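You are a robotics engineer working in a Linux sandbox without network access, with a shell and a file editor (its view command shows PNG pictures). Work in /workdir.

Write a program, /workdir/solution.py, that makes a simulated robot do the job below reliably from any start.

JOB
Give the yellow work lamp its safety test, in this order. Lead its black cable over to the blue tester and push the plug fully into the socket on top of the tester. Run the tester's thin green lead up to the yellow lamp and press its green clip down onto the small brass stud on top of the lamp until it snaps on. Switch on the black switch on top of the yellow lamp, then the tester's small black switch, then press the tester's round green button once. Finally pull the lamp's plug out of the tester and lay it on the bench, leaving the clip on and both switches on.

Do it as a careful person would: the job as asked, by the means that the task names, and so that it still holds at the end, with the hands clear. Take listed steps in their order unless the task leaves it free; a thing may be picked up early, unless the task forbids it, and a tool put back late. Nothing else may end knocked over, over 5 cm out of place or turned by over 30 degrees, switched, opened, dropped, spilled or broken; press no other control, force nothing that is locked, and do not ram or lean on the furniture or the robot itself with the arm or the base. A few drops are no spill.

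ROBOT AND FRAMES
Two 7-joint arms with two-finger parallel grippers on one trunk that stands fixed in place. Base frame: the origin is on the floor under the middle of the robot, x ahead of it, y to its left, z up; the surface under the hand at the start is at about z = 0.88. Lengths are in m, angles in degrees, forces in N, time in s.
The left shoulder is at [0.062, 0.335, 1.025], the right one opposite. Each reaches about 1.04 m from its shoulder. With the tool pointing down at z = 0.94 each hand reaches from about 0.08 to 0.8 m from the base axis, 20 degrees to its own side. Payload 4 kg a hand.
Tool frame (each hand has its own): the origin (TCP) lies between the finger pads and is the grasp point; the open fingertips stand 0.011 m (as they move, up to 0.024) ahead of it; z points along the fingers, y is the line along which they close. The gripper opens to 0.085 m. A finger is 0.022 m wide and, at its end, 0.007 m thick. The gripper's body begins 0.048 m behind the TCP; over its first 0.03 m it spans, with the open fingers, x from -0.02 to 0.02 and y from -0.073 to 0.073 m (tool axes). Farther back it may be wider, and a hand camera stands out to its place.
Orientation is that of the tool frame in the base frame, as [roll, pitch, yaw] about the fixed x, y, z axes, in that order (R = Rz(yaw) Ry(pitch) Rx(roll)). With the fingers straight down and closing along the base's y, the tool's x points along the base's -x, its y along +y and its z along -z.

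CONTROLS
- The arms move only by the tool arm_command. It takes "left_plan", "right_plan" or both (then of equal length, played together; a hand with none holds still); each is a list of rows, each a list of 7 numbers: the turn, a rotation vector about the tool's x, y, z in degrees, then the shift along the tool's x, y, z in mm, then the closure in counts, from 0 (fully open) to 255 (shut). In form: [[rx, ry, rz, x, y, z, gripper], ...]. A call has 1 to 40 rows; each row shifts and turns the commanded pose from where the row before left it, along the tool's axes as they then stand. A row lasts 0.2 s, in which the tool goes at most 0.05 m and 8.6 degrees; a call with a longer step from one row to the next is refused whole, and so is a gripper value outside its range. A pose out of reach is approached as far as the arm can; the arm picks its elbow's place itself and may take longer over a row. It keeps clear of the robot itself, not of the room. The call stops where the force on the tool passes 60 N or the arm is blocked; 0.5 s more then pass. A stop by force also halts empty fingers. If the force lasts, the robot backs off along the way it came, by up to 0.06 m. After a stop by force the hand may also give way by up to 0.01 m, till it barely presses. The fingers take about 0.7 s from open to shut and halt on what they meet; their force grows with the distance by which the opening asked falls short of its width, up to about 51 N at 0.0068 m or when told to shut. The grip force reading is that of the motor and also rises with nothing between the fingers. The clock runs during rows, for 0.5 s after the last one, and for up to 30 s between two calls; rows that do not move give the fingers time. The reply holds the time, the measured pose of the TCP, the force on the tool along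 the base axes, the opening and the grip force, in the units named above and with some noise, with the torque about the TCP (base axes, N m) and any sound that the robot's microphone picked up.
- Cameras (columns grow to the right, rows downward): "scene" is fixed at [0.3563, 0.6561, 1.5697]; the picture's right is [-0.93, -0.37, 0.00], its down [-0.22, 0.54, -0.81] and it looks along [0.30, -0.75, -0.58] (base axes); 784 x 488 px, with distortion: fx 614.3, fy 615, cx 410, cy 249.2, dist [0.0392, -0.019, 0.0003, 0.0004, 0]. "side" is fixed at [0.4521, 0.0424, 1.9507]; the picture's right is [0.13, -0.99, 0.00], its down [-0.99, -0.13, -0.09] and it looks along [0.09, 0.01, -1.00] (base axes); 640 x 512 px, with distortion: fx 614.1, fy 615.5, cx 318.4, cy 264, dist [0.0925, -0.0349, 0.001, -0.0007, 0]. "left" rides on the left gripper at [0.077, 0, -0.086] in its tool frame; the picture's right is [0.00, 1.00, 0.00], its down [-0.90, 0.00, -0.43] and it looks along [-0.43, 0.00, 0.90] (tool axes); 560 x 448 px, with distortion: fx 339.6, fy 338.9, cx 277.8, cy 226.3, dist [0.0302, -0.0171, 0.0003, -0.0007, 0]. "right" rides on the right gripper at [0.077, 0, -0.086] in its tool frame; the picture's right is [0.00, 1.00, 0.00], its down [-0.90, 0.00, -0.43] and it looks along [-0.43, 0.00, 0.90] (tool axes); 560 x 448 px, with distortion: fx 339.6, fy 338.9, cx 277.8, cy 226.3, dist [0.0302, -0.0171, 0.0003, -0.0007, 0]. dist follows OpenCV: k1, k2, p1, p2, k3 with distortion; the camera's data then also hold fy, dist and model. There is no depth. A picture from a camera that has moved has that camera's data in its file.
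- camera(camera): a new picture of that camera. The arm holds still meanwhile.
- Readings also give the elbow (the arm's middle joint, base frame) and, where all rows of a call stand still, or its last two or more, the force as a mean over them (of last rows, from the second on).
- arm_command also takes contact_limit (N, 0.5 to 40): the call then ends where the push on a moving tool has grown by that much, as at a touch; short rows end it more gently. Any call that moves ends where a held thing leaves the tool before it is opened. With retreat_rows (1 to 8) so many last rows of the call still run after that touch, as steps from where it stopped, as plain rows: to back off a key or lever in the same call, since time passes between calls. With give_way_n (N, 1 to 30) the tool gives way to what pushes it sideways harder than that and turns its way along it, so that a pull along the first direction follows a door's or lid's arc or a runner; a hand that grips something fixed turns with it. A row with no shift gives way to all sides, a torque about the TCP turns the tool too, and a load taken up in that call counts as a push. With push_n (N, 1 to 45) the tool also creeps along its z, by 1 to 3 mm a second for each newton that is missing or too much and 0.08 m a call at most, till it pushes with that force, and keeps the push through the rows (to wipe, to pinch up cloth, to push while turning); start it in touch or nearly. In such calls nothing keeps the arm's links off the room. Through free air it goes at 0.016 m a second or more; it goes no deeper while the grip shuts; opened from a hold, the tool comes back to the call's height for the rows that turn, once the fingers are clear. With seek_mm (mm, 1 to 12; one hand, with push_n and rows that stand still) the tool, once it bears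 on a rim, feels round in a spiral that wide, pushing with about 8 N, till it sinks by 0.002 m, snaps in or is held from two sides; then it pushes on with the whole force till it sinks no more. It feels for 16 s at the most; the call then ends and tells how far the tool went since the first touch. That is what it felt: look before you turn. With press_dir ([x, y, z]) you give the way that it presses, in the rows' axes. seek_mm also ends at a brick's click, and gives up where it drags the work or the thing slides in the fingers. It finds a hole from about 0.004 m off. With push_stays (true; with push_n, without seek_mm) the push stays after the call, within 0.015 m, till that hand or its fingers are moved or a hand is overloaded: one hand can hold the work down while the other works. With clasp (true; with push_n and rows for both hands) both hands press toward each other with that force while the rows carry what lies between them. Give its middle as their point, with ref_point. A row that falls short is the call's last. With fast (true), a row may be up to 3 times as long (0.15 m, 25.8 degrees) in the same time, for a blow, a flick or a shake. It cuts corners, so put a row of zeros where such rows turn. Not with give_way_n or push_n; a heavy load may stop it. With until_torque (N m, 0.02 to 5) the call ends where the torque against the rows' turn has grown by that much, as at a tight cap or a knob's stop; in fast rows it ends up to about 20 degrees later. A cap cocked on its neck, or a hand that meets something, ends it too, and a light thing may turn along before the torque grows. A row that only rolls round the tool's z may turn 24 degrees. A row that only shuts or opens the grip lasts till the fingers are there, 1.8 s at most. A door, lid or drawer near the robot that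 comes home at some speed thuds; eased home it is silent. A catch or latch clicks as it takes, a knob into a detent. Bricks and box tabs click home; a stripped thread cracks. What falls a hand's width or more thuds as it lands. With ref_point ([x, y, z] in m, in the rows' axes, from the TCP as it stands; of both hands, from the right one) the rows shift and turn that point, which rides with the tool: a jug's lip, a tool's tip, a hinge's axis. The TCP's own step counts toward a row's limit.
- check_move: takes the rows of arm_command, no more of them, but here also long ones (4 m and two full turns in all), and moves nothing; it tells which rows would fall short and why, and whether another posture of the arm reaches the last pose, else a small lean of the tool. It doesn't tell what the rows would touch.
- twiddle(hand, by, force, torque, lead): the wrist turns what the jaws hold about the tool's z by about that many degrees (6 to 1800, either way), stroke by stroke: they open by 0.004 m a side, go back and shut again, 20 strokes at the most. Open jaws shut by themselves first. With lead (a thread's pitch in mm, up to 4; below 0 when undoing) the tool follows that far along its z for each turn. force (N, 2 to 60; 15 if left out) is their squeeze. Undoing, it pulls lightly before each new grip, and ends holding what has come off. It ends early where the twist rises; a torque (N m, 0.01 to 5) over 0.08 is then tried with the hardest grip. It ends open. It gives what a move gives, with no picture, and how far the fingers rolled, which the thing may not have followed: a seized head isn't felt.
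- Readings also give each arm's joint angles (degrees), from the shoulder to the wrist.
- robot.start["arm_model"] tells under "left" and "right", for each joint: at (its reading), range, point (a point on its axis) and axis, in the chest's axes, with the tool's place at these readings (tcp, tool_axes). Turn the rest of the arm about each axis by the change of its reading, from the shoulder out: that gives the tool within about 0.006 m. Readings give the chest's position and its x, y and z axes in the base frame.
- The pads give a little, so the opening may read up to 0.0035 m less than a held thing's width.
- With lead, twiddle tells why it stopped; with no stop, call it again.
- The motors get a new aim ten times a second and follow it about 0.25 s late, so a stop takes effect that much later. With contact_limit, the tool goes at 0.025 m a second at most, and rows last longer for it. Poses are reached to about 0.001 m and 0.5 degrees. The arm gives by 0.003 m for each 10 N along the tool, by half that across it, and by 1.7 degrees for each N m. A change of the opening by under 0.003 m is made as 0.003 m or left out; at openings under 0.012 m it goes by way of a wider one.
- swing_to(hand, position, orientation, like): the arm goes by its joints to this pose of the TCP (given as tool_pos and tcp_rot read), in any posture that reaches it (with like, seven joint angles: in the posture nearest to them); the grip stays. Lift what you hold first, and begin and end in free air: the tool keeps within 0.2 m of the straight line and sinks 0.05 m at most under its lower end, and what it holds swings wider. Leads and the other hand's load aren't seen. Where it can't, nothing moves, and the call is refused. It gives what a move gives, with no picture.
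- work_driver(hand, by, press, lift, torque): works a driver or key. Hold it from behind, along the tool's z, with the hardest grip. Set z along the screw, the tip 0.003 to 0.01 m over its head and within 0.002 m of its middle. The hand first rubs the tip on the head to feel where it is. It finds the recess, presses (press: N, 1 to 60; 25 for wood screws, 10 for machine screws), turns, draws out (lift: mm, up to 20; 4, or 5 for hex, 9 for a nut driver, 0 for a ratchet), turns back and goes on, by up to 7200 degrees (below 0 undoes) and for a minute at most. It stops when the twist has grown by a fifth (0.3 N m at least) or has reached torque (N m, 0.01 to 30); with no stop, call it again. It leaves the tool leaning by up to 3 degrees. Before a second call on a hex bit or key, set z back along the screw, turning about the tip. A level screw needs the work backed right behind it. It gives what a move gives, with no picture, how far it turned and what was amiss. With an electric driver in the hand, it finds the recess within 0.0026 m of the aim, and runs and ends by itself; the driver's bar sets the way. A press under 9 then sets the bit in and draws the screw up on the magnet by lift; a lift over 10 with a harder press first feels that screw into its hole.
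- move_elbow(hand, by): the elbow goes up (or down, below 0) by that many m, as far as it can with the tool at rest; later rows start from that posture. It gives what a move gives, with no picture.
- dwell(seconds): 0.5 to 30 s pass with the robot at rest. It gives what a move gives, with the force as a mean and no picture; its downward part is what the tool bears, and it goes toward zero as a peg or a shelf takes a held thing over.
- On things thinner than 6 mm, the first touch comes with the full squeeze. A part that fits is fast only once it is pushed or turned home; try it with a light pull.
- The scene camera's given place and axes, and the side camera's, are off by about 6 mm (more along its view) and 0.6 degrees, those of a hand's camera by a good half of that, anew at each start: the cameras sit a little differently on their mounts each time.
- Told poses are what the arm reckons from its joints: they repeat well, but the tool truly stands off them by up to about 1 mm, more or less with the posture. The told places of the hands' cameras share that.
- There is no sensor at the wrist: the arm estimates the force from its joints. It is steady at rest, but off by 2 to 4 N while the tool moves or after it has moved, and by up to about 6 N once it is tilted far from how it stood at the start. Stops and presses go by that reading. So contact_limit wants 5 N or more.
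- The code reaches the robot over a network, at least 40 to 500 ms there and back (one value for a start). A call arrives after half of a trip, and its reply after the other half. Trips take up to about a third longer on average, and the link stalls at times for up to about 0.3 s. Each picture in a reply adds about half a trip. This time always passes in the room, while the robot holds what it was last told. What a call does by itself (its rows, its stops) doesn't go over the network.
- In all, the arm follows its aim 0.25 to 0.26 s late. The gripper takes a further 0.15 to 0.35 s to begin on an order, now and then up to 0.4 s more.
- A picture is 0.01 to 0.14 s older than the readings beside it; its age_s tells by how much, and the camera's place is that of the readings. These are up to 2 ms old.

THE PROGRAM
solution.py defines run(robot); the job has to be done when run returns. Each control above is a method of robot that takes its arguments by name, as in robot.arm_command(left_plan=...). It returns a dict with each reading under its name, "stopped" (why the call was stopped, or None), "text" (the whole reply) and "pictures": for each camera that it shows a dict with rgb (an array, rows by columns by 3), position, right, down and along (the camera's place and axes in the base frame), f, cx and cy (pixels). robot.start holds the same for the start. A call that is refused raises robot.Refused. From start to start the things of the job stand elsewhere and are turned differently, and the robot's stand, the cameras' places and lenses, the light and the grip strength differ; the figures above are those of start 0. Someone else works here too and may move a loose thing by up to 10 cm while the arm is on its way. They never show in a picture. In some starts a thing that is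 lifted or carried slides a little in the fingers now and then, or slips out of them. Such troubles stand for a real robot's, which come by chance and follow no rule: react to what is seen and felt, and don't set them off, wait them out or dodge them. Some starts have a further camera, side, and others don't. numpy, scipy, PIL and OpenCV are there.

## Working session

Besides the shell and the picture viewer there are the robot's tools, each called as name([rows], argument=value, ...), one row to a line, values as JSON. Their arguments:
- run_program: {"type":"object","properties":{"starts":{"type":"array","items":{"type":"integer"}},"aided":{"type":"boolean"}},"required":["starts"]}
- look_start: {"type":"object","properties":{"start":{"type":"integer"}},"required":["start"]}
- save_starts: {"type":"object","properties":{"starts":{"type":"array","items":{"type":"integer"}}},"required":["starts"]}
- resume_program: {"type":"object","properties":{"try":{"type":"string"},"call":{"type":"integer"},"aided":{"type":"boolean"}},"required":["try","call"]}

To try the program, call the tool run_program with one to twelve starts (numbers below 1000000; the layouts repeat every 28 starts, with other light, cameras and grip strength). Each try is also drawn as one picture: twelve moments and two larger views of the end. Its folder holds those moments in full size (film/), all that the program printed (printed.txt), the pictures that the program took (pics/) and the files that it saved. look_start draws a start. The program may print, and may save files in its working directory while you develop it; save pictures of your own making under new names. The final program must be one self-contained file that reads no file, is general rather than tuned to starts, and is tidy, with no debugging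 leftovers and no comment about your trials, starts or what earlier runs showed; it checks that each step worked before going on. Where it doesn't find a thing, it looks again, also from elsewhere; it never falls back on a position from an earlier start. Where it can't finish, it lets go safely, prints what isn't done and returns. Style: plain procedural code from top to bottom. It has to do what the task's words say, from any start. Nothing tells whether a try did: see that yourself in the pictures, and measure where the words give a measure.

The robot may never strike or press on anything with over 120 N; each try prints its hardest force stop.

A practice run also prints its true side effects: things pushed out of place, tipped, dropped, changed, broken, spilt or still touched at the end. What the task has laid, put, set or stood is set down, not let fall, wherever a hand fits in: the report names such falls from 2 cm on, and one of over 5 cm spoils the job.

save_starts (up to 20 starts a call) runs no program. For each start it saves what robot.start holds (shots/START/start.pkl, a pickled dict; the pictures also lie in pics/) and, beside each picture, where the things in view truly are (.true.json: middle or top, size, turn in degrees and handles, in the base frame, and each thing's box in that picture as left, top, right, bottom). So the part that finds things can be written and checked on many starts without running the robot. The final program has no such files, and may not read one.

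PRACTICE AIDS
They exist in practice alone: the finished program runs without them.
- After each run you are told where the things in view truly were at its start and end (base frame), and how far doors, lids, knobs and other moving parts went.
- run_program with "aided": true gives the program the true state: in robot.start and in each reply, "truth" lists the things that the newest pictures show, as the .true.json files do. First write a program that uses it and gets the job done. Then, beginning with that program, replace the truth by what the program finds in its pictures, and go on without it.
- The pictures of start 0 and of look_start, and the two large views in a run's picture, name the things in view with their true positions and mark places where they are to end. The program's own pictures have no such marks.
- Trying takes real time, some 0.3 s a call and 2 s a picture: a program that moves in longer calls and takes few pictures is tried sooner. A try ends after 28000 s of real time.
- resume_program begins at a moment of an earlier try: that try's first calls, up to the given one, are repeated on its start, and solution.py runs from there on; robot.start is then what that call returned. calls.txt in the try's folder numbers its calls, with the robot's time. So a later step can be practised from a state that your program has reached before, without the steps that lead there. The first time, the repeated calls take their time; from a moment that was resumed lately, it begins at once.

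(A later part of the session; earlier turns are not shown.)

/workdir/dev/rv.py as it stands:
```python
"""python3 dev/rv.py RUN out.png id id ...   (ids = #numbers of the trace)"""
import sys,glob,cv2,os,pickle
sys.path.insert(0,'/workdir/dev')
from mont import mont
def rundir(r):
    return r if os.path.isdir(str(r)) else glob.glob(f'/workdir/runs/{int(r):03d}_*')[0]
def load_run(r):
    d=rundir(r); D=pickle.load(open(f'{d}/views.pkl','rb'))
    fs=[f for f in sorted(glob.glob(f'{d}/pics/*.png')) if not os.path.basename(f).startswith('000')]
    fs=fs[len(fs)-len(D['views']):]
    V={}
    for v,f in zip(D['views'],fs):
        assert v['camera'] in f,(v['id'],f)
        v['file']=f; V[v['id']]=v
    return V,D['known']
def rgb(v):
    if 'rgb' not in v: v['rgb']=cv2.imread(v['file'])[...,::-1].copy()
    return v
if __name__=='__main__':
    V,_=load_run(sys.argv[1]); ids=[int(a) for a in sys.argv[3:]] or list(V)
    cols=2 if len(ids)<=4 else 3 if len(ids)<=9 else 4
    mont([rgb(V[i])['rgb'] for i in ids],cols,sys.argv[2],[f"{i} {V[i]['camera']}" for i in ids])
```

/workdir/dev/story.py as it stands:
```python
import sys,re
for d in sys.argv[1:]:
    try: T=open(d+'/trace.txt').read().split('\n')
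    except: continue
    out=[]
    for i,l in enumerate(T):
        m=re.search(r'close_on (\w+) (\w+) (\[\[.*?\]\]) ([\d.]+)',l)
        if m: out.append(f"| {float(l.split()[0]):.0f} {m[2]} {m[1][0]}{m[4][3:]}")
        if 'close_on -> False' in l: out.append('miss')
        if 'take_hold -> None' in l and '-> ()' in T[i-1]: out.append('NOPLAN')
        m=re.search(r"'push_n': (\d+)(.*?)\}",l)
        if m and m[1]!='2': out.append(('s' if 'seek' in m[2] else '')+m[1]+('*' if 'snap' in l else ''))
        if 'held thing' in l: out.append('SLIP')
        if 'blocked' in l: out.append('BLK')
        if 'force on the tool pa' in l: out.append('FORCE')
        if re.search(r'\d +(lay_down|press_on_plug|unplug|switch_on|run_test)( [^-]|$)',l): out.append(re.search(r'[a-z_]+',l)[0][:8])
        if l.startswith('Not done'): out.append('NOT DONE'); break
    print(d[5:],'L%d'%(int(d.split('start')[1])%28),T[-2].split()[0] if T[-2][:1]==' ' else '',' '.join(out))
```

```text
truly, at the start (base frame, m): yellow task lamp plug middle [0.685, 0.065, 0.902], turned -36.0 degrees; test outlet on top of the appliance tester middle [0.55, -0.195, 0.958], turned 90.0 degrees; yellow task lamp middle [0.598, 0.276, 0.967], turned 106.0 degrees; yellow task lamp switch middle [0.603, 0.277, 1.06], turned to -0.0 degrees (shut 0.0, open 60.0); appliance tester power switch middle [0.515, -0.035, 0.95], turned to -0.0 degrees (shut 0.0, open 60.0); appliance tester test button middle [0.52, -0.09, 0.944], slid to -0.0 (shut 0.0, open 0.004); voltage pen switch middle [0.367, -0.333, 0.908], turned to -0.0 degrees (shut 0.0, open 60.0); voltage pen middle [0.357, -0.385, 0.891], turned 170.0 degrees; electrician bench second drawer middle [0.476, -0.312, 0.762], slid to 0.0 (shut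 0.0, open 0.34); earth test lead middle [0.407, -0.034, 0.883]; heat gun lead middle [0.712, -0.528, 1.041]; green earth clip middle [0.459, 0.117, 0.897], turned -94.0 degrees; ceiling rose middle [0.71, 0.21, 1.467], turned -88.0 degrees; white flex offcut middle [0.332, 0.025, 0.883]; yellow task lamp lead middle [0.543, 0.048, 0.926]; hank of earth sleeving middle [0.717, 0.075, 1.461], turned -90.0 degrees
truly, at the end (base frame, m): yellow task lamp plug middle [0.725, -0.052, 0.901], turned -66.0 degrees; test outlet on top of the appliance tester middle [0.55, -0.195, 0.958], turned 90.0 degrees; yellow task lamp middle [0.599, 0.276, 0.967], turned 107.0 degrees; yellow task lamp switch middle [0.594, 0.274, 1.06], turned to 60.0 degrees (shut 0.0, open 60.0); appliance tester power switch middle [0.525, -0.035, 0.95], turned to 60.0 degrees (shut 0.0, open 60.0); appliance tester test button middle [0.52, -0.09, 0.944], slid to -0.0 (shut 0.0, open 0.004); green earth clip middle [0.587, 0.314, 1.071], turned -48.0 degrees; red task lamp switch middle [0.595, 0.43, 1.06], turned to -0.0 degrees (shut 0.0, open 60.0); heat gun dial middle [0.455, -0.6, 1.095], turned to 0.0 degrees (shut 0.0, open 120.0); ceiling rose middle [0.71, 0.31, 1.467], turned -89.0 degrees; box of cable clips middle [0.697, -0.442, 1.472], turned -92.0 degrees; red task lamp middle [0.6, 0.43, 0.967], turned -90.0 degrees; cross screwdriver middle [0.703, -0.25, 1.465], turned -92.0 degrees; voltage pen switch middle [0.367, -0.333, 0.908], turned to -0.0 degrees (shut 0.0, open 60.0); ceiling rose middle [0.71, 0.21, 1.467], turned -88.0 degrees; voltage pen middle [0.357, -0.385, 0.891], turned 170.0 degrees
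truly, parts that move: yellow task lamp switch turns from 0 (shut) to 60 (open) degrees: -0 at the start, -0 to 60 on the way, 60 at the end; appliance tester power switch turns from 0 (shut) to 60 (open) degrees: -0 at the start, -0 to 60 on the way, 60 at the end; appliance tester test button slides from 0 (shut) to 4 (open) mm: -0 at the start, -0 to 3.2 on the way, -0 at the end; voltage pen switch turns from 0 (shut) to 60 (open) degrees: -0 at the start, -0 to -0 on the way, -0 at the end; electrician bench second drawer slides from 0 (shut) to 340 (open) mm: 0 at the start, 0 to 0 on the way, 0 at the end; red task lamp switch turns from 0 (shut) to 60 (open) degrees: -0 at the start, -0 to -0 on the way, -0 at the end; electrician bench first drawer slides from 0 (shut) to 340 (open) mm: 0 at the start, 0 to 0 on the way, 0 at the end; heat gun dial turns from 0 (shut) to 120 (open) degrees: 0 at the start, 0 to 0 on the way, 0 at the end
Done: find the tester and the lamp
Done: plug the lamp into the tester
Done: snap the clip onto the stud
Done: switch the lamp on
Done: switch the tester on
Done: press the test button
Done: unplug the lamp and lay the plug on the bench
Done: see that the clip and both switches are still on

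start 346: the program ran to its end; ended at 338 s after 151 calls; force stops 0; side effects: none; picture: runs/039_start346/film.png
truly, at the start (base frame, m): yellow task lamp plug middle [0.792, -0.186, 0.9], turned -58.0 degrees; test outlet on top of the appliance tester middle [0.6, -0.245, 0.958], turned 90.0 degrees; yellow task lamp middle [0.555, 0.208, 0.967], turned 13.0 degrees; yellow task lamp switch middle [0.556, 0.203, 1.06], turned to -0.0 degrees (shut 0.0, open 60.0); appliance tester power switch middle [0.565, -0.085, 0.95], turned to -0.0 degrees (shut 0.0, open 60.0); appliance tester test button middle [0.57, -0.14, 0.944], slid to -0.0 (shut 0.0, open 0.004); white flex offcut middle [0.382, -0.025, 0.883]; earth test lead middle [0.459, -0.084, 0.883]; green earth clip middle [0.52, 0.07, 0.897], turned -90.0 degrees; red task lamp switch middle [0.645, 0.38, 1.06], turned to -0.0 degrees (shut 0.0, open 60.0); voltage pen switch middle [0.417, -0.383, 0.908], turned to -0.0 degrees (shut 0.0, open 60.0)
truly, at the end (base frame, m): yellow task lamp plug middle [0.788, -0.202, 0.9], turned -77.0 degrees; test outlet on top of the appliance tester middle [0.6, -0.245, 0.958], turned 90.0 degrees; yellow task lamp middle [0.552, 0.209, 0.967], turned 14.0 degrees; yellow task lamp switch middle [0.551, 0.214, 1.06], turned to 60.0 degrees (shut 0.0, open 60.0); appliance tester power switch middle [0.565, -0.085, 0.95], turned to 0.0 degrees (shut 0.0, open 60.0); appliance tester test button middle [0.57, -0.14, 0.944], slid to -0.0 (shut 0.0, open 0.004); green earth clip middle [0.591, 0.219, 1.071], turned -3.0 degrees; red task lamp switch middle [0.645, 0.38, 1.06], turned to -0.0 degrees (shut 0.0, open 60.0); heat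 gun dial middle [0.505, -0.65, 1.095], turned to 0.0 degrees (shut 0.0, open 120.0); voltage pen switch middle [0.417, -0.383, 0.908], turned to -0.0 degrees (shut 0.0, open 60.0); red task lamp middle [0.65, 0.38, 0.967], turned -90.0 degrees; voltage pen middle [0.407, -0.435, 0.891], turned 170.0 degrees; ceiling rose middle [0.76, 0.36, 1.467], turned -89.0 degrees; ceiling rose middle [0.76, 0.26, 1.467], turned -89.0 degrees; ceiling rose middle [0.76, 0.16, 1.467], turned -88.0 degrees
truly, parts that move: yellow task lamp switch turns from 0 (shut) to 60 (open) degrees: -0 at the start, -0 to 60 on the way, 60 at the end; appliance tester power switch turns from 0 (shut) to 60 (open) degrees: -0 at the start, -0 to 20.3 on the way, 0 at the end; appliance tester test button slides from 0 (shut) to 4 (open) mm: -0 at the start, -0 to 3.5 on the way, -0 at the end; red task lamp switch turns from 0 (shut) to 60 (open) degrees: -0 at the start, -0 to -0 on the way, -0 at the end; voltage pen switch turns from 0 (shut) to 60 (open) degrees: -0 at the start, -0 to -0 on the way, -0 at the end; heat gun dial turns from 0 (shut) to 120 (open) degrees: 0 at the start, 0 to 0 on the way, 0 at the end; electrician bench second drawer slides from 0 (shut) to 340 (open) mm: 0 at the start, 0 to 0 on the way, 0 at the end; electrician bench first drawer slides from 0 (shut) to 340 (open) mm: 0 at the start, 0 to 0 on the way, 0 at the end
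Done: find the tester and the lamp
Done: plug the lamp into the tester
Done: snap the clip onto the stud
Done: switch the lamp on
Done: switch the tester on
Done: press the test button
Done: unplug the lamp and lay the plug on the bench
Not done: see that the clip and both switches are still on

start 348: the program ran to its end; ended at 330 s after 136 calls; force stops 0; side effects: none; picture: runs/039_start348/film.png
truly, at the start (base frame, m): yellow task lamp plug middle [0.788, 0.187, 0.902], turned 7.0 degrees; test outlet on top of the appliance tester middle [0.55, -0.145, 0.958], turned 90.0 degrees; yellow task lamp middle [0.628, 0.284, 0.967], turned 110.0 degrees; yellow task lamp switch middle [0.632, 0.286, 1.06], turned to -0.0 degrees (shut 0.0, open 60.0); appliance tester power switch middle [0.515, 0.015, 0.95], turned to -0.0 degrees (shut 0.0, open 60.0); appliance tester test button middle [0.52, -0.04, 0.944], slid to -0.0 (shut 0.0, open 0.004); voltage pen switch middle [0.367, -0.283, 0.908], turned to -0.0 degrees (shut 0.0, open 60.0); voltage pen middle [0.357, -0.335, 0.891], turned 170.0 degrees; heat gun lead middle [0.712, -0.478, 1.041]; electrician bench second drawer middle [0.476, -0.262, 0.762], slid to 0.0 (shut 0.0, open 0.34); green earth clip middle [0.47, 0.17, 0.897], turned -90.0 degrees; white flex offcut middle [0.332, 0.075, 0.883]; earth test lead middle [0.409, 0.016, 0.883]; red task lamp switch middle [0.595, 0.48, 1.06], turned to -0.0 degrees (shut 0.0, open 60.0)
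truly, at the end (base frame, m): yellow task lamp plug middle [0.746, -0.033, 0.902], turned 167.0 degrees; test outlet on top of the appliance tester middle [0.55, -0.145, 0.958], turned 90.0 degrees; yellow task lamp middle [0.627, 0.284, 0.967], turned 112.0 degrees; yellow task lamp switch middle [0.622, 0.282, 1.06], turned to 60.0 degrees (shut 0.0, open 60.0); appliance tester power switch middle [0.525, 0.015, 0.95], turned to 60.0 degrees (shut 0.0, open 60.0); appliance tester test button middle [0.52, -0.04, 0.944], slid to -0.0 (shut 0.0, open 0.004); heat gun dial middle [0.455, -0.55, 1.095], turned to 0.0 degrees (shut 0.0, open 120.0); green earth clip middle [0.612, 0.321, 1.071], turned -48.0 degrees; red task lamp switch middle [0.595, 0.48, 1.06], turned to -0.0 degrees (shut 0.0, open 60.0); ceiling rose middle [0.71, 0.36, 1.467], turned -89.0 degrees; ceiling rose middle [0.71, 0.26, 1.467], turned -88.0 degrees; ceiling rose middle [0.71, 0.46, 1.467], turned -89.0 degrees; red task lamp middle [0.6, 0.48, 0.967], turned -90.0 degrees; voltage pen switch middle [0.367, -0.283, 0.908], turned to -0.0 degrees (shut 0.0, open 60.0); cross screwdriver middle [0.703, -0.2, 1.465], turned -92.0 degrees; voltage pen middle [0.357, -0.335, 0.891], turned 170.0 degrees
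truly, parts that move: yellow task lamp switch turns from 0 (shut) to 60 (open) degrees: -0 at the start, -0 to 60 on the way, 60 at the end; appliance tester power switch turns from 0 (shut) to 60 (open) degrees: -0 at the start, -0 to 60 on the way, 60 at the end; appliance tester test button slides from 0 (shut) to 4 (open) mm: -0 at the start, -0 to 3.1 on the way, -0 at the end; voltage pen switch turns from 0 (shut) to 60 (open) degrees: -0 at the start, -0 to -0 on the way, -0 at the end; electrician bench second drawer slides from 0 (shut) to 340 (open) mm: 0 at the start, 0 to 0 on the way, 0 at the end; red task lamp switch turns from 0 (shut) to 60 (open) degrees: -0 at the start, -0 to -0 on the way, -0 at the end; heat gun dial turns from 0 (shut) to 120 (open) degrees: 0 at the start, 0 to 0 on the way, 0 at the end; electrician bench first drawer slides from 0 (shut) to 340 (open) mm: 0 at the start, 0 to 0 on the way, 0 at the end
Done: find the tester and the lamp
Done: plug the lamp into the tester
Done: snap the clip onto the stud
Done: switch the lamp on
Done: switch the tester on
Done: press the test button
Done: unplug the lamp and lay the plug on the bench
Done: see that the clip and both switches are still on

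start 360: the program ran to its end; ended at 368 s after 159 calls; force stops 0; side effects: none; picture: runs/039_start360/film.png
truly, at the start (base frame, m): yellow task lamp plug middle [0.875, -0.052, 0.902], turned -24.0 degrees; test outlet on top of the appliance tester middle [0.6, -0.195, 0.958], turned 90.0 degrees; yellow task lamp middle [0.664, 0.236, 0.967], turned 126.0 degrees; yellow task lamp switch middle [0.668, 0.239, 1.06], turned to -0.0 degrees (shut 0.0, open 60.0); appliance tester power switch middle [0.565, -0.035, 0.95], turned to -0.0 degrees (shut 0.0, open 60.0); appliance tester test button middle [0.57, -0.09, 0.944], slid to -0.0 (shut 0.0, open 0.004); voltage pen switch middle [0.417, -0.333, 0.908], turned to -0.0 degrees (shut 0.0, open 60.0); voltage pen middle [0.407, -0.385, 0.891], turned 170.0 degrees; heat gun dial middle [0.505, -0.6, 1.095], turned to 0.0 degrees (shut 0.0, open 120.0); earth test lead middle [0.459, -0.034, 0.883]; electrician bench second drawer middle [0.526, -0.312, 0.762], slid to 0.0 (shut 0.0, open 0.34); white flex offcut middle [0.382, 0.025, 0.883]; green earth clip middle [0.52, 0.12, 0.897], turned -90.0 degrees; heat gun lead middle [0.762, -0.528, 1.041]
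truly, at the end (base frame, m): yellow task lamp plug middle [0.744, 0.011, 0.907], turned -94.0 degrees; test outlet on top of the appliance tester middle [0.6, -0.195, 0.958], turned 90.0 degrees; yellow task lamp middle [0.664, 0.237, 0.967], turned 128.0 degrees; yellow task lamp switch middle [0.66, 0.234, 1.06], turned to 60.0 degrees (shut 0.0, open 60.0); appliance tester power switch middle [0.575, -0.035, 0.95], turned to 60.0 degrees (shut 0.0, open 60.0); appliance tester test button middle [0.57, -0.09, 0.944], slid to -0.0 (shut 0.0, open 0.004); heat gun dial middle [0.505, -0.6, 1.095], turned to 0.0 degrees (shut 0.0, open 120.0); green earth clip middle [0.64, 0.269, 1.071], turned -48.0 degrees; red task lamp switch middle [0.645, 0.43, 1.06], turned to -0.0 degrees (shut 0.0, open 60.0); voltage pen switch middle [0.417, -0.333, 0.908], turned to -0.0 degrees (shut 0.0, open 60.0); voltage pen middle [0.407, -0.385, 0.891], turned 170.0 degrees; red task lamp middle [0.65, 0.43, 0.967], turned -90.0 degrees; ceiling rose middle [0.76, 0.31, 1.467], turned -89.0 degrees; ceiling rose middle [0.76, 0.41, 1.467], turned -89.0 degrees; cross screwdriver middle [0.753, -0.25, 1.465], turned -92.0 degrees; ceiling rose middle [0.76, 0.21, 1.467], turned -88.0 degrees
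truly, parts that move: yellow task lamp switch turns from 0 (shut) to 60 (open) degrees: -0 at the start, -0 to 60 on the way, 60 at the end; appliance tester power switch turns from 0 (shut) to 60 (open) degrees: -0 at the start, -0 to 60 on the way, 60 at the end; appliance tester test button slides from 0 (shut) to 4 (open) mm: -0 at the start, -0 to 3.6 on the way, -0 at the end; voltage pen switch turns from 0 (shut) to 60 (open) degrees: -0 at the start, -0 to -0 on the way, -0 at the end; heat gun dial turns from 0 (shut) to 120 (open) degrees: 0 at the start, 0 to 0 on the way, 0 at the end; electrician bench second drawer slides from 0 (shut) to 340 (open) mm: 0 at the start, 0 to 0 on the way, 0 at the end; red task lamp switch turns from 0 (shut) to 60 (open) degrees: -0 at the start, -0 to -0 on the way, -0 at the end; electrician bench first drawer slides from 0 (shut) to 340 (open) mm: 0 at the start, 0 to 0 on the way, 0 at the end
Done: find the tester and the lamp
Done: plug the lamp into the tester
Done: snap the clip onto the stud
Done: switch the lamp on
Done: switch the tester on
Done: press the test button
Done: unplug the lamp and lay the plug on the bench
Done: see that the clip and both switches are still on

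start 362: the program ran to its end; ended at 288 s after 140 calls; force stops 0; side effects: none; picture: runs/039_start362/film.png
truly, at the start (base frame, m): yellow task lamp plug middle [0.735, 0.128, 0.902], turned -115.0 degrees; test outlet on top of the appliance tester middle [0.55, -0.245, 0.958], turned 90.0 degrees; yellow task lamp middle [0.529, 0.165, 0.967], turned -178.0 degrees; yellow task lamp switch middle [0.529, 0.17, 1.06], turned to -0.0 degrees (shut 0.0, open 60.0); appliance tester power switch middle [0.515, -0.085, 0.95], turned to -0.0 degrees (shut 0.0, open 60.0); appliance tester test button middle [0.52, -0.14, 0.944], slid to -0.0 (shut 0.0, open 0.004); voltage pen switch middle [0.367, -0.383, 0.908], turned to -0.0 degrees (shut 0.0, open 60.0); voltage pen middle [0.357, -0.435, 0.891], turned 170.0 degrees; heat gun dial middle [0.455, -0.65, 1.095], turned to 0.0 degrees (shut 0.0, open 120.0); earth test lead middle [0.409, -0.084, 0.883]; electrician bench second drawer middle [0.476, -0.362, 0.762], slid to 0.0 (shut 0.0, open 0.34); white flex offcut middle [0.332, -0.025, 0.883]; red task lamp switch middle [0.595, 0.38, 1.06], turned to -0.0 degrees (shut 0.0, open 60.0); ceiling rose middle [0.71, 0.16, 1.467], turned -88.0 degrees; green earth clip middle [0.47, 0.07, 0.897], turned -90.0 degrees; heat gun lead middle [0.712, -0.578, 1.041]
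truly, at the end (base frame, m): yellow task lamp plug middle [0.699, -0.076, 0.902], turned 152.0 degrees; test outlet on top of the appliance tester middle [0.55, -0.245, 0.958], turned 90.0 degrees; yellow task lamp middle [0.529, 0.166, 0.967], turned -177.0 degrees; yellow task lamp switch middle [0.529, 0.161, 1.06], turned to 60.0 degrees (shut 0.0, open 60.0); appliance tester power switch middle [0.525, -0.085, 0.95], turned to 60.0 degrees (shut 0.0, open 60.0); appliance tester test button middle [0.52, -0.14, 0.944], slid to -0.0 (shut 0.0, open 0.004); red task lamp switch middle [0.595, 0.38, 1.06], turned to -0.0 degrees (shut 0.0, open 60.0); green earth clip middle [0.489, 0.164, 1.071], turned -50.0 degrees; heat gun dial middle [0.455, -0.65, 1.095], turned to 0.0 degrees (shut 0.0, open 120.0); red task lamp middle [0.6, 0.38, 0.967], turned -90.0 degrees; ceiling rose middle [0.71, 0.26, 1.467], turned -89.0 degrees; voltage pen switch middle [0.367, -0.383, 0.908], turned to -0.0 degrees (shut 0.0, open 60.0); voltage pen middle [0.357, -0.435, 0.891], turned 170.0 degrees; ceiling rose middle [0.71, 0.16, 1.467], turned -88.0 degrees; heat gun lead middle [0.712, -0.578, 1.041]; hank of earth sleeving middle [0.717, -0.095, 1.461], turned -90.0 degrees
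truly, parts that move: yellow task lamp switch turns from 0 (shut) to 60 (open) degrees: -0 at the start, -0 to 60 on the way, 60 at the end; appliance tester power switch turns from 0 (shut) to 60 (open) degrees: -0 at the start, -0 to 60 on the way, 60 at the end; appliance tester test button slides from 0 (shut) to 4 (open) mm: -0 at the start, -0 to 2.6 on the way, -0 at the end; voltage pen switch turns from 0 (shut) to 60 (open) degrees: -0 at the start, -0 to -0 on the way, -0 at the end; heat gun dial turns from 0 (shut) to 120 (open) degrees: 0 at the start, 0 to 0 on the way, 0 at the end; electrician bench second drawer slides from 0 (shut) to 340 (open) mm: 0 at the start, 0 to 0 on the way, 0 at the end; red task lamp switch turns from 0 (shut) to 60 (open) degrees: -0 at the start, -0 to -0 on the way, -0 at the end; electrician bench first drawer slides from 0 (shut) to 340 (open) mm: 0 at the start, 0 to 0 on the way, 0 at the end
Done: find the tester and the lamp
Done: plug the lamp into the tester
Done: snap the clip onto the stud
Done: switch the lamp on
Done: switch the tester on
Done: press the test button
Done: unplug the lamp and lay the plug on the bench
Done: see that the clip and both switches are still on

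start 363: the program ran to its end; ended at 356 s after 142 calls; force stops 0; side effects: none; picture: runs/039_start363/film.png
truly, at the start (base frame, m): yellow task lamp plug middle [0.865, 0.073, 0.902], turned 24.0 degrees; test outlet on top of the appliance tester middle [0.6, -0.195, 0.958], turned 90.0 degrees; yellow task lamp middle [0.498, 0.218, 0.967], turned 169.0 degrees; yellow task lamp switch middle [0.499, 0.223, 1.06], turned to -0.0 degrees (shut 0.0, open 60.0); appliance tester power switch middle [0.565, -0.035, 0.95], turned to -0.0 degrees (shut 0.0, open 60.0); appliance tester test button middle [0.57, -0.09, 0.944], slid to -0.0 (shut 0.0, open 0.004); voltage pen switch middle [0.417, -0.333, 0.908], turned to -0.0 degrees (shut 0.0, open 60.0); voltage pen middle [0.407, -0.385, 0.891], turned 170.0 degrees; heat gun dial middle [0.505, -0.6, 1.095], turned to 0.0 degrees (shut 0.0, open 120.0); earth test lead middle [0.459, -0.034, 0.883]; electrician bench second drawer middle [0.526, -0.312, 0.762], slid to 0.0 (shut 0.0, open 0.34); white flex offcut middle [0.382, 0.025, 0.883]; green earth clip middle [0.52, 0.12, 0.897], turned -90.0 degrees; heat gun lead middle [0.762, -0.528, 1.041]
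truly, at the end (base frame, m): yellow task lamp plug middle [0.751, 0.025, 0.902], turned 72.0 degrees; test outlet on top of the appliance tester middle [0.6, -0.195, 0.958], turned 90.0 degrees; yellow task lamp middle [0.498, 0.218, 0.967], turned 169.0 degrees; yellow task lamp switch middle [0.497, 0.213, 1.06], turned to 60.0 degrees (shut 0.0, open 60.0); appliance tester power switch middle [0.575, -0.035, 0.95], turned to 60.0 degrees (shut 0.0, open 60.0); appliance tester test button middle [0.57, -0.09, 0.944], slid to -0.0 (shut 0.0, open 0.004); green earth clip middle [0.459, 0.225, 1.071], turned -14.0 degrees; heat gun dial middle [0.505, -0.6, 1.095], turned to 0.0 degrees (shut 0.0, open 120.0); red task lamp switch middle [0.645, 0.43, 1.06], turned to -0.0 degrees (shut 0.0, open 60.0); voltage pen switch middle [0.417, -0.333, 0.908], turned to -0.0 degrees (shut 0.0, open 60.0); voltage pen middle [0.407, -0.385, 0.891], turned 170.0 degrees; red task lamp middle [0.65, 0.43, 0.967], turned -90.0 degrees; ceiling rose middle [0.76, 0.31, 1.467], turned -89.0 degrees; cross screwdriver middle [0.753, -0.25, 1.465], turned -92.0 degrees; ceiling rose middle [0.76, 0.21, 1.467], turned -88.0 degrees; heat gun lead middle [0.762, -0.528, 1.041]
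truly, parts that move: yellow task lamp switch turns from 0 (shut) to 60 (open) degrees: -0 at the start, -0 to 60 on the way, 60 at the end; appliance tester power switch turns from 0 (shut) to 60 (open) degrees: -0 at the start, -0 to 60 on the way, 60 at the end; appliance tester test button slides from 0 (shut) to 4 (open) mm: -0 at the start, -0 to 3.5 on the way, -0 at the end; voltage pen switch turns from 0 (shut) to 60 (open) degrees: -0 at the start, -0 to -0 on the way, -0 at the end; heat gun dial turns from 0 (shut) to 120 (open) degrees: 0 at the start, 0 to 0 on the way, 0 at the end; electrician bench second drawer slides from 0 (shut) to 340 (open) mm: 0 at the start, 0 to 0 on the way, 0 at the end; red task lamp switch turns from 0 (shut) to 60 (open) degrees: -0 at the start, -0 to -0 on the way, -0 at the end; electrician bench first drawer slides from 0 (shut) to 340 (open) mm: 0 at the start, 0 to 0 on the way, 0 at the end
Done: find the tester and the lamp
Done: plug the lamp into the tester
Done: snap the clip onto the stud
Done: switch the lamp on
Done: switch the tester on
Done: press the test button
Done: unplug the lamp and lay the plug on the bench
Done: see that the clip and both switches are still on
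```

```bash
cd /workdir && python3 dev/story.py runs/039*; awk '/switch_on tester/{f=1} f' runs/039_start346/trace.txt | cut -c1-230 | grep -v -E "likely_places|cable_near" | head -50; grep switch_is_on runs/039_start346/trace.txt
```

```text
039_start339 L3 320.0 | 72 plug r36 25 45* | 146 clip l22 18 30* switch_o switch_o run_test unplug | 262 plug r36 lay_down
039_start346 L10 337.4 | 52 plug r36 25 45* | 123 clip l22 18 30 s20 45* switch_o switch_o run_test unplug | 278 plug r36 lay_down NOT DONE
039_start348 L12 329.4 | 70 plug l36 25 45* | 158 clip l22 18 30* switch_o switch_o run_test unplug | 270 plug r36 lay_down
039_start354 L18 282.1 | 65 plug l40 25 45* BLK | 138 clip l22 18 30* switch_o switch_o run_test unplug | 232 plug r36 lay_down
039_start355 L19 531.9 | 68 plug l36 lay_down | 168 plug r36 miss | 212 plug r36 miss | 247 plug l40 s15 25 45 | 328 clip l22 18 30 s20* switch_o switch_o run_test unplug | 440 plug r36 lay_down
039_start357 L21 281.9 | 57 plug r40 25 45* | 137 clip l22 18 30* switch_o switch_o run_test unplug | 234 plug r36 lay_down
039_start359 L23 299.4 | 66 plug l36 25 45* BLK | 151 clip l22 18* switch_o switch_o run_test unplug | 250 plug r36 lay_down
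039_start360 L24 368.1 | 66 plug r40 s15 25 45 press_on 25* | 186 clip l22 18 30* switch_o switch_o run_test unplug | 310 plug r36 lay_down
039_start361 L25 360.2 | 70 plug r36 25 45* | 156 clip l22 18 30* switch_o switch_o run_test unplug | 278 plug r36 lay_down
039_start362 L26 287.6 | 64 plug r40 25 45* | 142 clip l22 18 30* switch_o switch_o run_test unplug | 236 plug r36 lay_down
039_start363 L27 356.1 | 68 plug l36 s15 25 45* BLK | 170 clip l22 18 30* switch_o switch_o run_test unplug | 295 plug r36 lay_down
039_start383 L19 595.1 | 61 plug l36 lay_down | 174 plug r36 miss | 233 plug r36 miss | 274 plug l40 s15 25 45 press_on 25 45* | 382 clip l22 18 30 s20* switch_o switch_o run_test unplug | 502 plug r36 lay_down
 192.5  switch_on tester
 201.5    #81 arm_c L 10  [420.7, 360.7, 1270.0] [-179.8, -34.5, -0.1] q [-8, -16, 1, 88, -5, 73, 9] F [2.5, -0.2, 0.8] w 0.0224 
 201.5    travel left [[420.0, 360.0, 1270.0] [180.0, -35.0, 0.0]] -> True
 201.5    turn_lever right tester arr(6, 4, 4)
 205.3      #82 arm_c R 13  [533.6, -85.1, 996.6] [179.6, -29.2, 0.2] q [14, 22, -31, 101, 44, 46, -69] F [-0.6, -1.0, 2.2] w 0.0217 
 206.5      #83 move_ R 0  [533.6, -85.1, 996.8] [179.7, -29.2, 0.2] q [18, 21, -25, 101, 41, 44, -66] F [-1.3, -2.5, 0.7] w 0.0217 
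 207.8      #84 arm_c R 3  [533.6, -85.2, 996.6] [179.7, -29.2, 0.2] q [18, 21, -25, 101, 41, 44, -66] F [-1.3, -2.3, 0.7] w 0.0217 
 208.8      #85 arm_c R 2  [535.3, -84.6, 999.0] [-179.8, -30.0, -0.1] q [18, 20, -25, 101, 42, 44, -67] F [-0.6, -1.8, 0.2] w 0.0217 
 208.8      travel right [[535.8, -84.6, 998.6] [179.9, -30.0, -0.0]] -> True cpu 0.5
 210.8      #86 arm_c R 8 {'contact_limit': 8} [546.1, -84.9, 982.0] [-179.9, -30.1, -0.1] q [19, 22, -24, 101, 44, 41, -68] F [-5.1, -3.0, 5.4] w 0.022 ['stopped in row 6 (right hand): the force on the tool changed']
 212.1      #87 arm_c R 3  [536.0, -85.2, 998.0] [-179.8, -30.0, -0.1] q [19, 20, -24, 101, 41, 43, -67] F [0.3, -1.4, 0.8] w 0.0217 
 212.1      #88 pic right
 212.1      fit (v88) [[569.2, -84.7, 940.6] [30.0, -0.1, -90.0]] (4,2) -> ([[570.1, -84.8, 940.7] [30.0, 0.8, -89.7]],0.534)
 212.1      fit (v88) [[569.2, -84.7, 940.6] [-30.0, -0.1, -90.0]] (4,2) -> ([[569.2, -84.7, 940.6] [-30.0, -0.1, -90.0]],0.000)
 212.1      switch_is_on v88 [[569.2, -84.7, 940.6] [-0.0, -0.1, -90.0]] -> False
 212.1    turn_lever -> False cpu 0.6
 219.1    #89 arm_c R 13  [419.1, -359.6, 1269.2] [180.0, -35.2, 0.0] q [-4, -16, 4, 89, -4, 72, 7] F [-1.4, -0.4, 1.6] w 0.0217 
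 219.1    travel right [[420.0, -360.0, 1270.0] [180.0, -35.0, 0.0]] -> True cpu 0.6
 219.1    turn_lever left tester arr(6, 4, 4)
 223.9      #90 arm_c L 17  [520.0, -83.8, 987.6] [179.9, -47.5, 0.1] q [45, 34, -25, 94, 74, 57, -109] F [1.7, -0.2, -0.5] w 0.0224 
 225.1      #91 move_ L 0  [520.1, -83.3, 988.1] [179.9, -47.5, 0.1] q [48, 33, -19, 94, 72, 54, -108] F [1.9, -0.7, -0.7] w 0.0224 
 226.3      #92 arm_c L 3  [520.2, -83.3, 987.9] [179.9, -47.5, 0.1] q [48, 33, -19, 94, 72, 54, -108] F [2.0, -0.7, -0.5] w 0.0224 
 227.4      #93 arm_c L 2  [522.5, -84.6, 990.4] [179.8, -47.9, 0.2] q [48, 33, -19, 94, 72, 55, -108] F [1.8, -0.2, -1.7] w 0.0224 
 227.4      travel left [[522.2, -84.6, 990.1] [179.9, -48.0, 0.0]] -> True cpu 0.7
 229.9      #94 arm_c L 9 {'contact_limit': 8} [543.4, -85.5, 978.1] [179.2, -48.5, 0.5] q [48, 35, -17, 93, 74, 52, -109] F [0.6, -0.7, 1.9] w 0.0224 ['stopped in row 9 (left hand): the force on the tool changed ']
 231.2      #95 arm_c L 3  [528.7, -85.3, 989.7] [179.4, -48.4, 0.4] q [48, 34, -18, 94, 73, 54, -108] F [2.3, -1.0, -1.9] w 0.0224 ['heard: click']
 231.2      #96 pic left
 231.2      fit (v96) [[569.2, -84.7, 940.6] [30.0, -0.1, -90.0]] (4,2) -> ([[570.1, -84.9, 941.0] [30.9, 0.2, -89.7]],0.303)
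 231.2      fit (v96) [[569.2, -84.7, 940.6] [-30.0, -0.1, -90.0]] (4,2) -> ([[569.2, -84.7, 940.6] [-30.0, -0.1, -90.0]],0.000)
 231.2      switch_is_on v96 [[569.2, -84.7, 940.6] [-0.0, -0.1, -90.0]] -> False
 231.2    turn_lever -> True cpu 0.7
 231.2  switch_on -> True cpu 10.8
Done: switch the tester on
 231.2  run_test
 236.8    #97 arm_c L 16  [420.7, 358.8, 1269.2] [-180.0, -34.9, 0.1] q [20, -18, 17, 89, 7, 73, -2] F [1.0, -2.2, -0.3] w 0.0224 
 236.8    travel left [[420.0, 360.0, 1270.0] [180.0, -35.0, 0.0]] -> True cpu 0.7
 238.9    #98 swing L 0  [420.2, 359.5, 1269.8] [179.9, -34.9, 0.1] q [-7, -16, 1, 88, -5, 73, 9] F [1.3, -1.0, -0.7] w 0.0224 
 242.7    #99 arm_c R 12  [568.5, -139.4, 1021.0] [-179.9, 0.0, 0.1] q [17, 34, -7, 65, 4, 82, -23] F [-0.2, -0.5, 0.8] w 0.0 
 242.7    travel right [[569.2, -139.7, 1021.7] [180.0, 0.0, 0.0]] -> True
 242.7    #100 pic right
 242.7    display 1.0
 244.4    #101 arm_c R 4  [568.7, -139.2, 980.9] [-179.9, 0.0, 0.1] q [17, 35, -7, 70, 4, 75, -23] F [-0.1, -2.1, 0.2] w 0.0 
 246.9    #102 arm_c R 12 {'contact_limit': 12} [568.8, -138.9, 967.6] [-179.9, -0.1, 0.1] q [17, 36, -7, 72, 4, 73, -23] F [-1.0, -1.3, 4.5] w 0.0 ['heard: click', 'stopped in row 9 (right hand): the force on the tool changed']
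 248.3    #103 arm_c R 4  [569.5, -139.7, 1021.0] [-179.9, 0.0, 0.1] q [17, 34, -7, 64, 4, 82, -23] F [0.1, -2.0, 0.9] w 0.0 
 248.3    #104 pic right
 248.3    display 0.99
 251.2    #105 dwell L 0  [420.4, 359.5, 1269.9] [-180.0, -34.9, 0.1] q [-7, -16, 1, 88, -5, 73, 9] F [0.6, -0.8, -1.0] w 0.0224 
 251.2    #106 pic right
 251.2    display 0.99
 254.4    #107 dwell L 0  [420.4, 359.5, 1269.9] [-180.0, -34.9, 0.1] q [-7, -16, 1, 88, -5, 73, 9] F [0.8, -1.0, -1.0] w 0.0224 
 192.5      switch_is_on v80 [[552.7, 209.2, 1050.7] [-0.0, -0.0, 13.9]] -> True
 212.1      switch_is_on v88 [[569.2, -84.7, 940.6] [-0.0, -0.1, -90.0]] -> False
 231.2      switch_is_on v96 [[569.2, -84.7, 940.6] [-0.0, -0.1, -90.0]] -> False
 333.9    switch_is_on v150 [[552.3, 209.8, 1050.8] [-0.0, -0.0, 13.9]] -> True
 333.9    switch_is_on v147 [[569.2, -84.7, 940.6] [-0.0, -0.1, -90.0]] -> False
```

```bash
cd /workdir && S=640 C=2 python3 dev/mv.py /tmp/a.png 039_start346:88,96,100,147 2>&1 | tail -3; cat dev/mv.py; cat dev/parts/00_head* dev/parts/30_room*
```

```text
"""python3 dev/mv.py out.png RUN:id,id RUN:id ...  montage over runs; options via env: G=gamma, S=cell width"""
import sys,os; sys.path.insert(0,'/workdir/dev')
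from rv import *
import numpy as np
ims=[];labs=[];S=int(os.environ.get('S',420))
for a in sys.argv[2:]:
    r,ids=a.split(':'); V,_=load_run('/workdir/runs/'+r)
    for i in map(int,ids.split(',')):
        im=rgb(V[i])['rgb']; im=(255*(im/255.)**float(os.environ.get('G',0.8))).astype('uint8')
        ims.append(cv2.resize(im,(S,S*4//5),interpolation=cv2.INTER_AREA)); labs.append(f"{r[4:]} {i}")
mont(ims,int(os.environ.get('C',2 if len(ims)<=4 else 3 if len(ims) in (5,6,9) else 4)),sys.argv[1],labs)
"""Safety test of the yellow work lamp, for a robot with two arms.

All lengths are in metres, angles in degrees and forces in newtons. Poses are 4 x 4 matrices in the base frame.
"""
import itertools
import math

import cv2
import numpy as np
from scipy.optimize import least_squares
from scipy.spatial.distance import cdist
from scipy.spatial.transform import Rotation

HANDS = ("left", "right")
UP = np.array([0.0, 0.0, 1.0])
BENCH_Z = 0.88
OPEN = 0.085
WRIST_TO_TCP = 0.3095
CAMERA_PLACE = np.array([0.077, 0.0, -0.086])
CAMERA_SIGHT = np.array([-0.34, 0.0, 0.94])

# The tester's frame lies on the bench under its socket; the tester is bolted to the bench.
BENCH_TOP = ((-0.25, -0.45, -0.1), (0.335, 0.7, 0.4))
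FIXTURES = {
    "tester": ((-0.082, -0.062, 0.0), (0.082, 0.202, 0.061)),
    "plate": ((-0.1, -0.08, 0.0), (0.1, 0.222, 0.008)),
    "socket": ((-0.043, -0.043, 0.0), (0.043, 0.043, 0.097)),
    "tester switch": ((-0.05, 0.15, 0.0), (-0.01, 0.17, 0.082)),
    "button": ((-0.043, 0.092, 0.0), (-0.017, 0.118, 0.07)),
    "wall": ((0.335, -2.0, 0.0), (0.6, 1.0, 1.0)),
    "shelf": ((0.104, -2.0, 0.537), (0.6, 0.72, 0.8)),
    "free outlet": ((0.295, 0.247, 0.112), (0.4, 0.343, 0.208)),
    "tester's outlet": ((0.265, -0.025, 0.09), (0.4, 0.075, 0.208)),
    "lamp's outlet": ((0.265, 0.515, 0.09), (0.4, 0.615, 0.208)),
    "heat gun": ((-0.125, -0.48, 0.0), (0.2, -0.345, 0.37)),
    "heat gun's lead": ((0.15, -0.42, 0.0), (0.4, -0.165, 0.26)),
}

# A lamp's frame lies on the bench under its middle; x points to the stud, y to its back.
LAMP_PARTS = {
    "head": ((-0.061, -0.026, 0.0), (0.061, 0.026, 0.17)),
    "yoke": ((-0.08, -0.016, 0.0), (0.08, 0.016, 0.135)),
    "foot": ((-0.07, -0.052, 0.0), (0.07, 0.052, 0.014)),
    "switch": ((-0.008, -0.016, 0.17), (0.008, 0.016, 0.193)),
}

# What each switch sits on.
CASES = {"lamp": "lamp head", "tester": "tester"}

# The plug's frame lies in the middle of its body; the pins point along -z and the cable leaves along -y.
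PLUG_HALF = np.array([0.0177, 0.0197, 0.0134])
PIN_TIPS = np.array([[-0.0095, 0, -0.031], [0.0095, 0, -0.031]])

# Places in the frames of the tester and of the lamp.
SOCKET = np.array([0.0, 0.0, 0.097])
PLUG_HOME = np.array([0.0, 0.0, 0.109])
BUTTON = np.array([-0.03, 0.105, 0.068])
DISPLAY = np.array([0.04, 0.125, 0.062])
TESTER_PIVOT = np.array([-0.03, 0.16, 0.061])
LEAD_START = np.array([-0.05, 0.21, 0.03])
LAMP_PIVOT = np.array([0.0, 0.0, 0.171])
STUD = np.array([0.04, 0.0, 0.172])
CLIP_HOME = np.array([0.04, 0.0, 0.191])

# Poses of the left hand for a look over the whole bench (position, heading, tilt); the right hand mirrors them.
SURVEY = (((0.45, 0.23, 1.19), 80, 15), ((0.45, 0.2, 1.21), 0, 10),
          ((0.5, 0.19, 1.25), -30, 35), ((0.45, 0.25, 1.27), -10, 52))

known = {}


# ---------------------------------------------------------------- what the arms must keep off

def named_boxes():
    """Boxes round the furniture and round the things found so far, with some room to spare."""
    boxes = {"bench": box(frame(), (0.24, -2, 0.7), (1.2, 0.7, BENCH_Z)),
             "trunk": box(frame(), (-0.2, -0.42, 0.7), (0.17, 0.42, 0.9))}
    if "tester" in known:
        for name, (low, high) in FIXTURES.items():
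            boxes[name] = box(known["tester"], low, high)
    for name in ("lamp", "other lamp"):
        if name in known:
            spare = 0.0 if name == "lamp" else 0.012
            for part, (low, high) in LAMP_PARTS.items():
                boxes[f"{name} {part}"] = box(known[name], np.array(low) - spare, np.array(high) + spare)
    if "clip" in known:
        boxes["clip"] = box(known["clip"], (-0.01, -0.01, -0.017), (0.01, 0.01, 0.017))
    if "plug" in known:
        boxes["plug"] = box(known["plug"], -PLUG_HALF - 0.002, PLUG_HALF + 0.002)
    return boxes


def obstacles(leave_out=()):
    return [obstacle for name, obstacle in named_boxes().items() if name not in leave_out]


def boxes_of(*words):
    return [obstacle for name, obstacle in named_boxes().items() if name.endswith(words)]


def room_at(points, boxes):
    return np.min([box_distance(obstacle, points) for obstacle in boxes], axis=0)


def clearance(hand, angles, width, load=None, leave_out=()):
    """Least room between the arm and anything else for a stack of postures; negative past a joint's limit."""
    tool, points, _ = arm_chain(hand, angles)
    centres, radii = arm_balls(tool, points, width, load)
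    room = (room_at(centres, obstacles(leave_out)) - radii).min(axis=1)
    if "other arm" not in leave_out:
        other = other_hand(hand)
        other_tool, other_points, _ = arm_chain(other, joints(other)[None])
        other_centres, other_radii = arm_balls(other_tool, other_points, OPEN)
        big = other_radii > 0.012
        gaps = cdist(centres.reshape(-1, 3), other_centres[0, big]) - other_radii[big]
        room = np.minimum(room, (gaps.min(axis=1).reshape(len(angles), -1) - radii).min(axis=1) - 0.025)
    limits = np.array(known["model"][hand]["range"]) + [3, -3]
    limits[3, 0] = 16.0
    outside = ((angles < limits[:, 0]) | (angles > limits[:, 1])).any(axis=1)
    return np.where(outside, -1.0, room)


def awkwardness(hand, poses, width, load=None, leave_out=()):
    """A cost for each of these tool poses with the elbow up; infinite where it is blocked or out of reach."""
    cost = np.full(len(poses), np.inf)
    wrist = poses[:, :3, 3] - WRIST_TO_TCP * poses[:, :3, 2]
    near = np.flatnonzero((np.linalg.norm(wrist - shoulder(hand), axis=1) < 0.725) & (poses[:, 2, 2] < 0.3))
    if len(near):
        angles = elbow_up(hand, poses[near])
        room = clearance(hand, angles, width, load, leave_out)
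        fine = np.abs(pose_error(arm_chain(hand, angles)[0], poses[near])).max(axis=1) < 0.001
        fine &= (np.abs(angles[:, 5]) > 12) & (room > 0.001)
        strains = [1 - room / 0.025, 1.5 - angles[:, 3] / 35, angles[:, 3] / 15 - 7.3, np.abs(angles[:, 4]) / 50 - 0.7,
                   np.minimum(1.8 - angles[:, 5] / 22, 1.9), np.abs(angles[:, 6]) / 50 - 2]
        cost[near[fine]] = (np.maximum(strains, 0) ** 2).sum(axis=0)[fine]
    return cost


def effort(hand, poses):
    """A cost for the leverage that an upright push or pull at these tool poses has on shoulder and wrist."""
    reach = np.linalg.norm(poses[:, :2, 3] - shoulder(hand)[:2], axis=1)
    return (reach / 0.6) ** 4 + 4 * (1 - poses[:, 2, 2] ** 2) ** 2


def trace(hand, routes, width, load=None, leave_out=()):
    """Plays routes (lists of poses from the present one on) on the model; gives a cost each, infinite if blocked."""
    routes = np.asarray(routes)
    angles = np.tile(joints(hand), (len(routes), 1))
    first = arm_chain(hand, angles[:1])[0][0]
    least = min(0.001, clearance(hand, angles[:1], width, load, leave_out)[0] - 0.001)
    cost, alive, behind = np.zeros(len(routes)), np.arange(len(routes)), np.tile(first, (len(routes), 1, 1))
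    for leg in range(routes.shape[1]):
        error = pose_error(behind, routes[:, leg])
        length = np.linalg.norm(error[:, :3], axis=1) + 0.15 * np.linalg.norm(error[:, 3:], axis=1)
        steps = int(length[alive].max() / 0.02) + 1
        for goal in between(behind, routes[:, leg], np.arange(1, steps + 1) / steps):
            moved = step_joints(hand, angles[alive], goal[alive], 3)
            room = clearance(hand, moved, width, load, leave_out)
            tool, points, _ = arm_chain(hand, moved)
            fine = np.abs(pose_error(tool, goal[alive])).max(axis=1) < 0.002
            swing = np.abs(moved - angles[alive]).max(axis=1)
            cramped = np.clip(1 - room / 0.04, 0, 1) ** 2 + np.clip(1 - moved[:, 3] / 30, 0, 1)
            cramped += np.clip(1 - np.abs(moved[:, 5]) / 25, 0, 1) + (elbow_aside(points) / 0.25) ** 2
            cost[alive] += length[alive] / steps * (1 + 6 * cramped) + 0.002 * swing
            angles[alive] = moved
            alive = alive[fine & (room > least) & (swing < 25)]
            if not len(alive):
                return np.full(len(routes), np.inf)
        behind = routes[:, leg]
    return np.where(np.isin(np.arange(len(routes)), alive), cost, np.inf)


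def detours(hand, goal, count, spread):
    """Routes to goal over two poses on the way, scattered round the straight way and round the joints' way."""
    start, random = aim(hand), known["random"]
    shares = np.array([[1 / 3], [2 / 3]])
    by_joints = arm_chain(hand, joints(hand) * (1 - shares) + elbow_up(hand, goal[None]) * shares)[0]
    ways = [np.array(between(start, goal, shares[:, 0])), by_joints]
    routes = [[*way, goal] for way in ways]
    for index in range(count):
        size = spread * random.uniform(0.15, 1)
        common = random.normal(0, 0.08, 3) + [-0.03, 0, 0.08]
        vias = []
        for via, end in zip(ways[index % 2], (start, goal)):
            near_end = via[:3, 3] + random.uniform(0, 1) * (end[:3, 3] - via[:3, 3])
            spin = Rotation.from_rotvec(size * random.normal(0, 0.25, 3)).as_matrix()
            vias.append(frame(spin @ via[:3, :3], near_end + size * (common + random.normal(0, 0.04, 3))))
        routes.append([*vias, goal])
    return np.array(routes)
```

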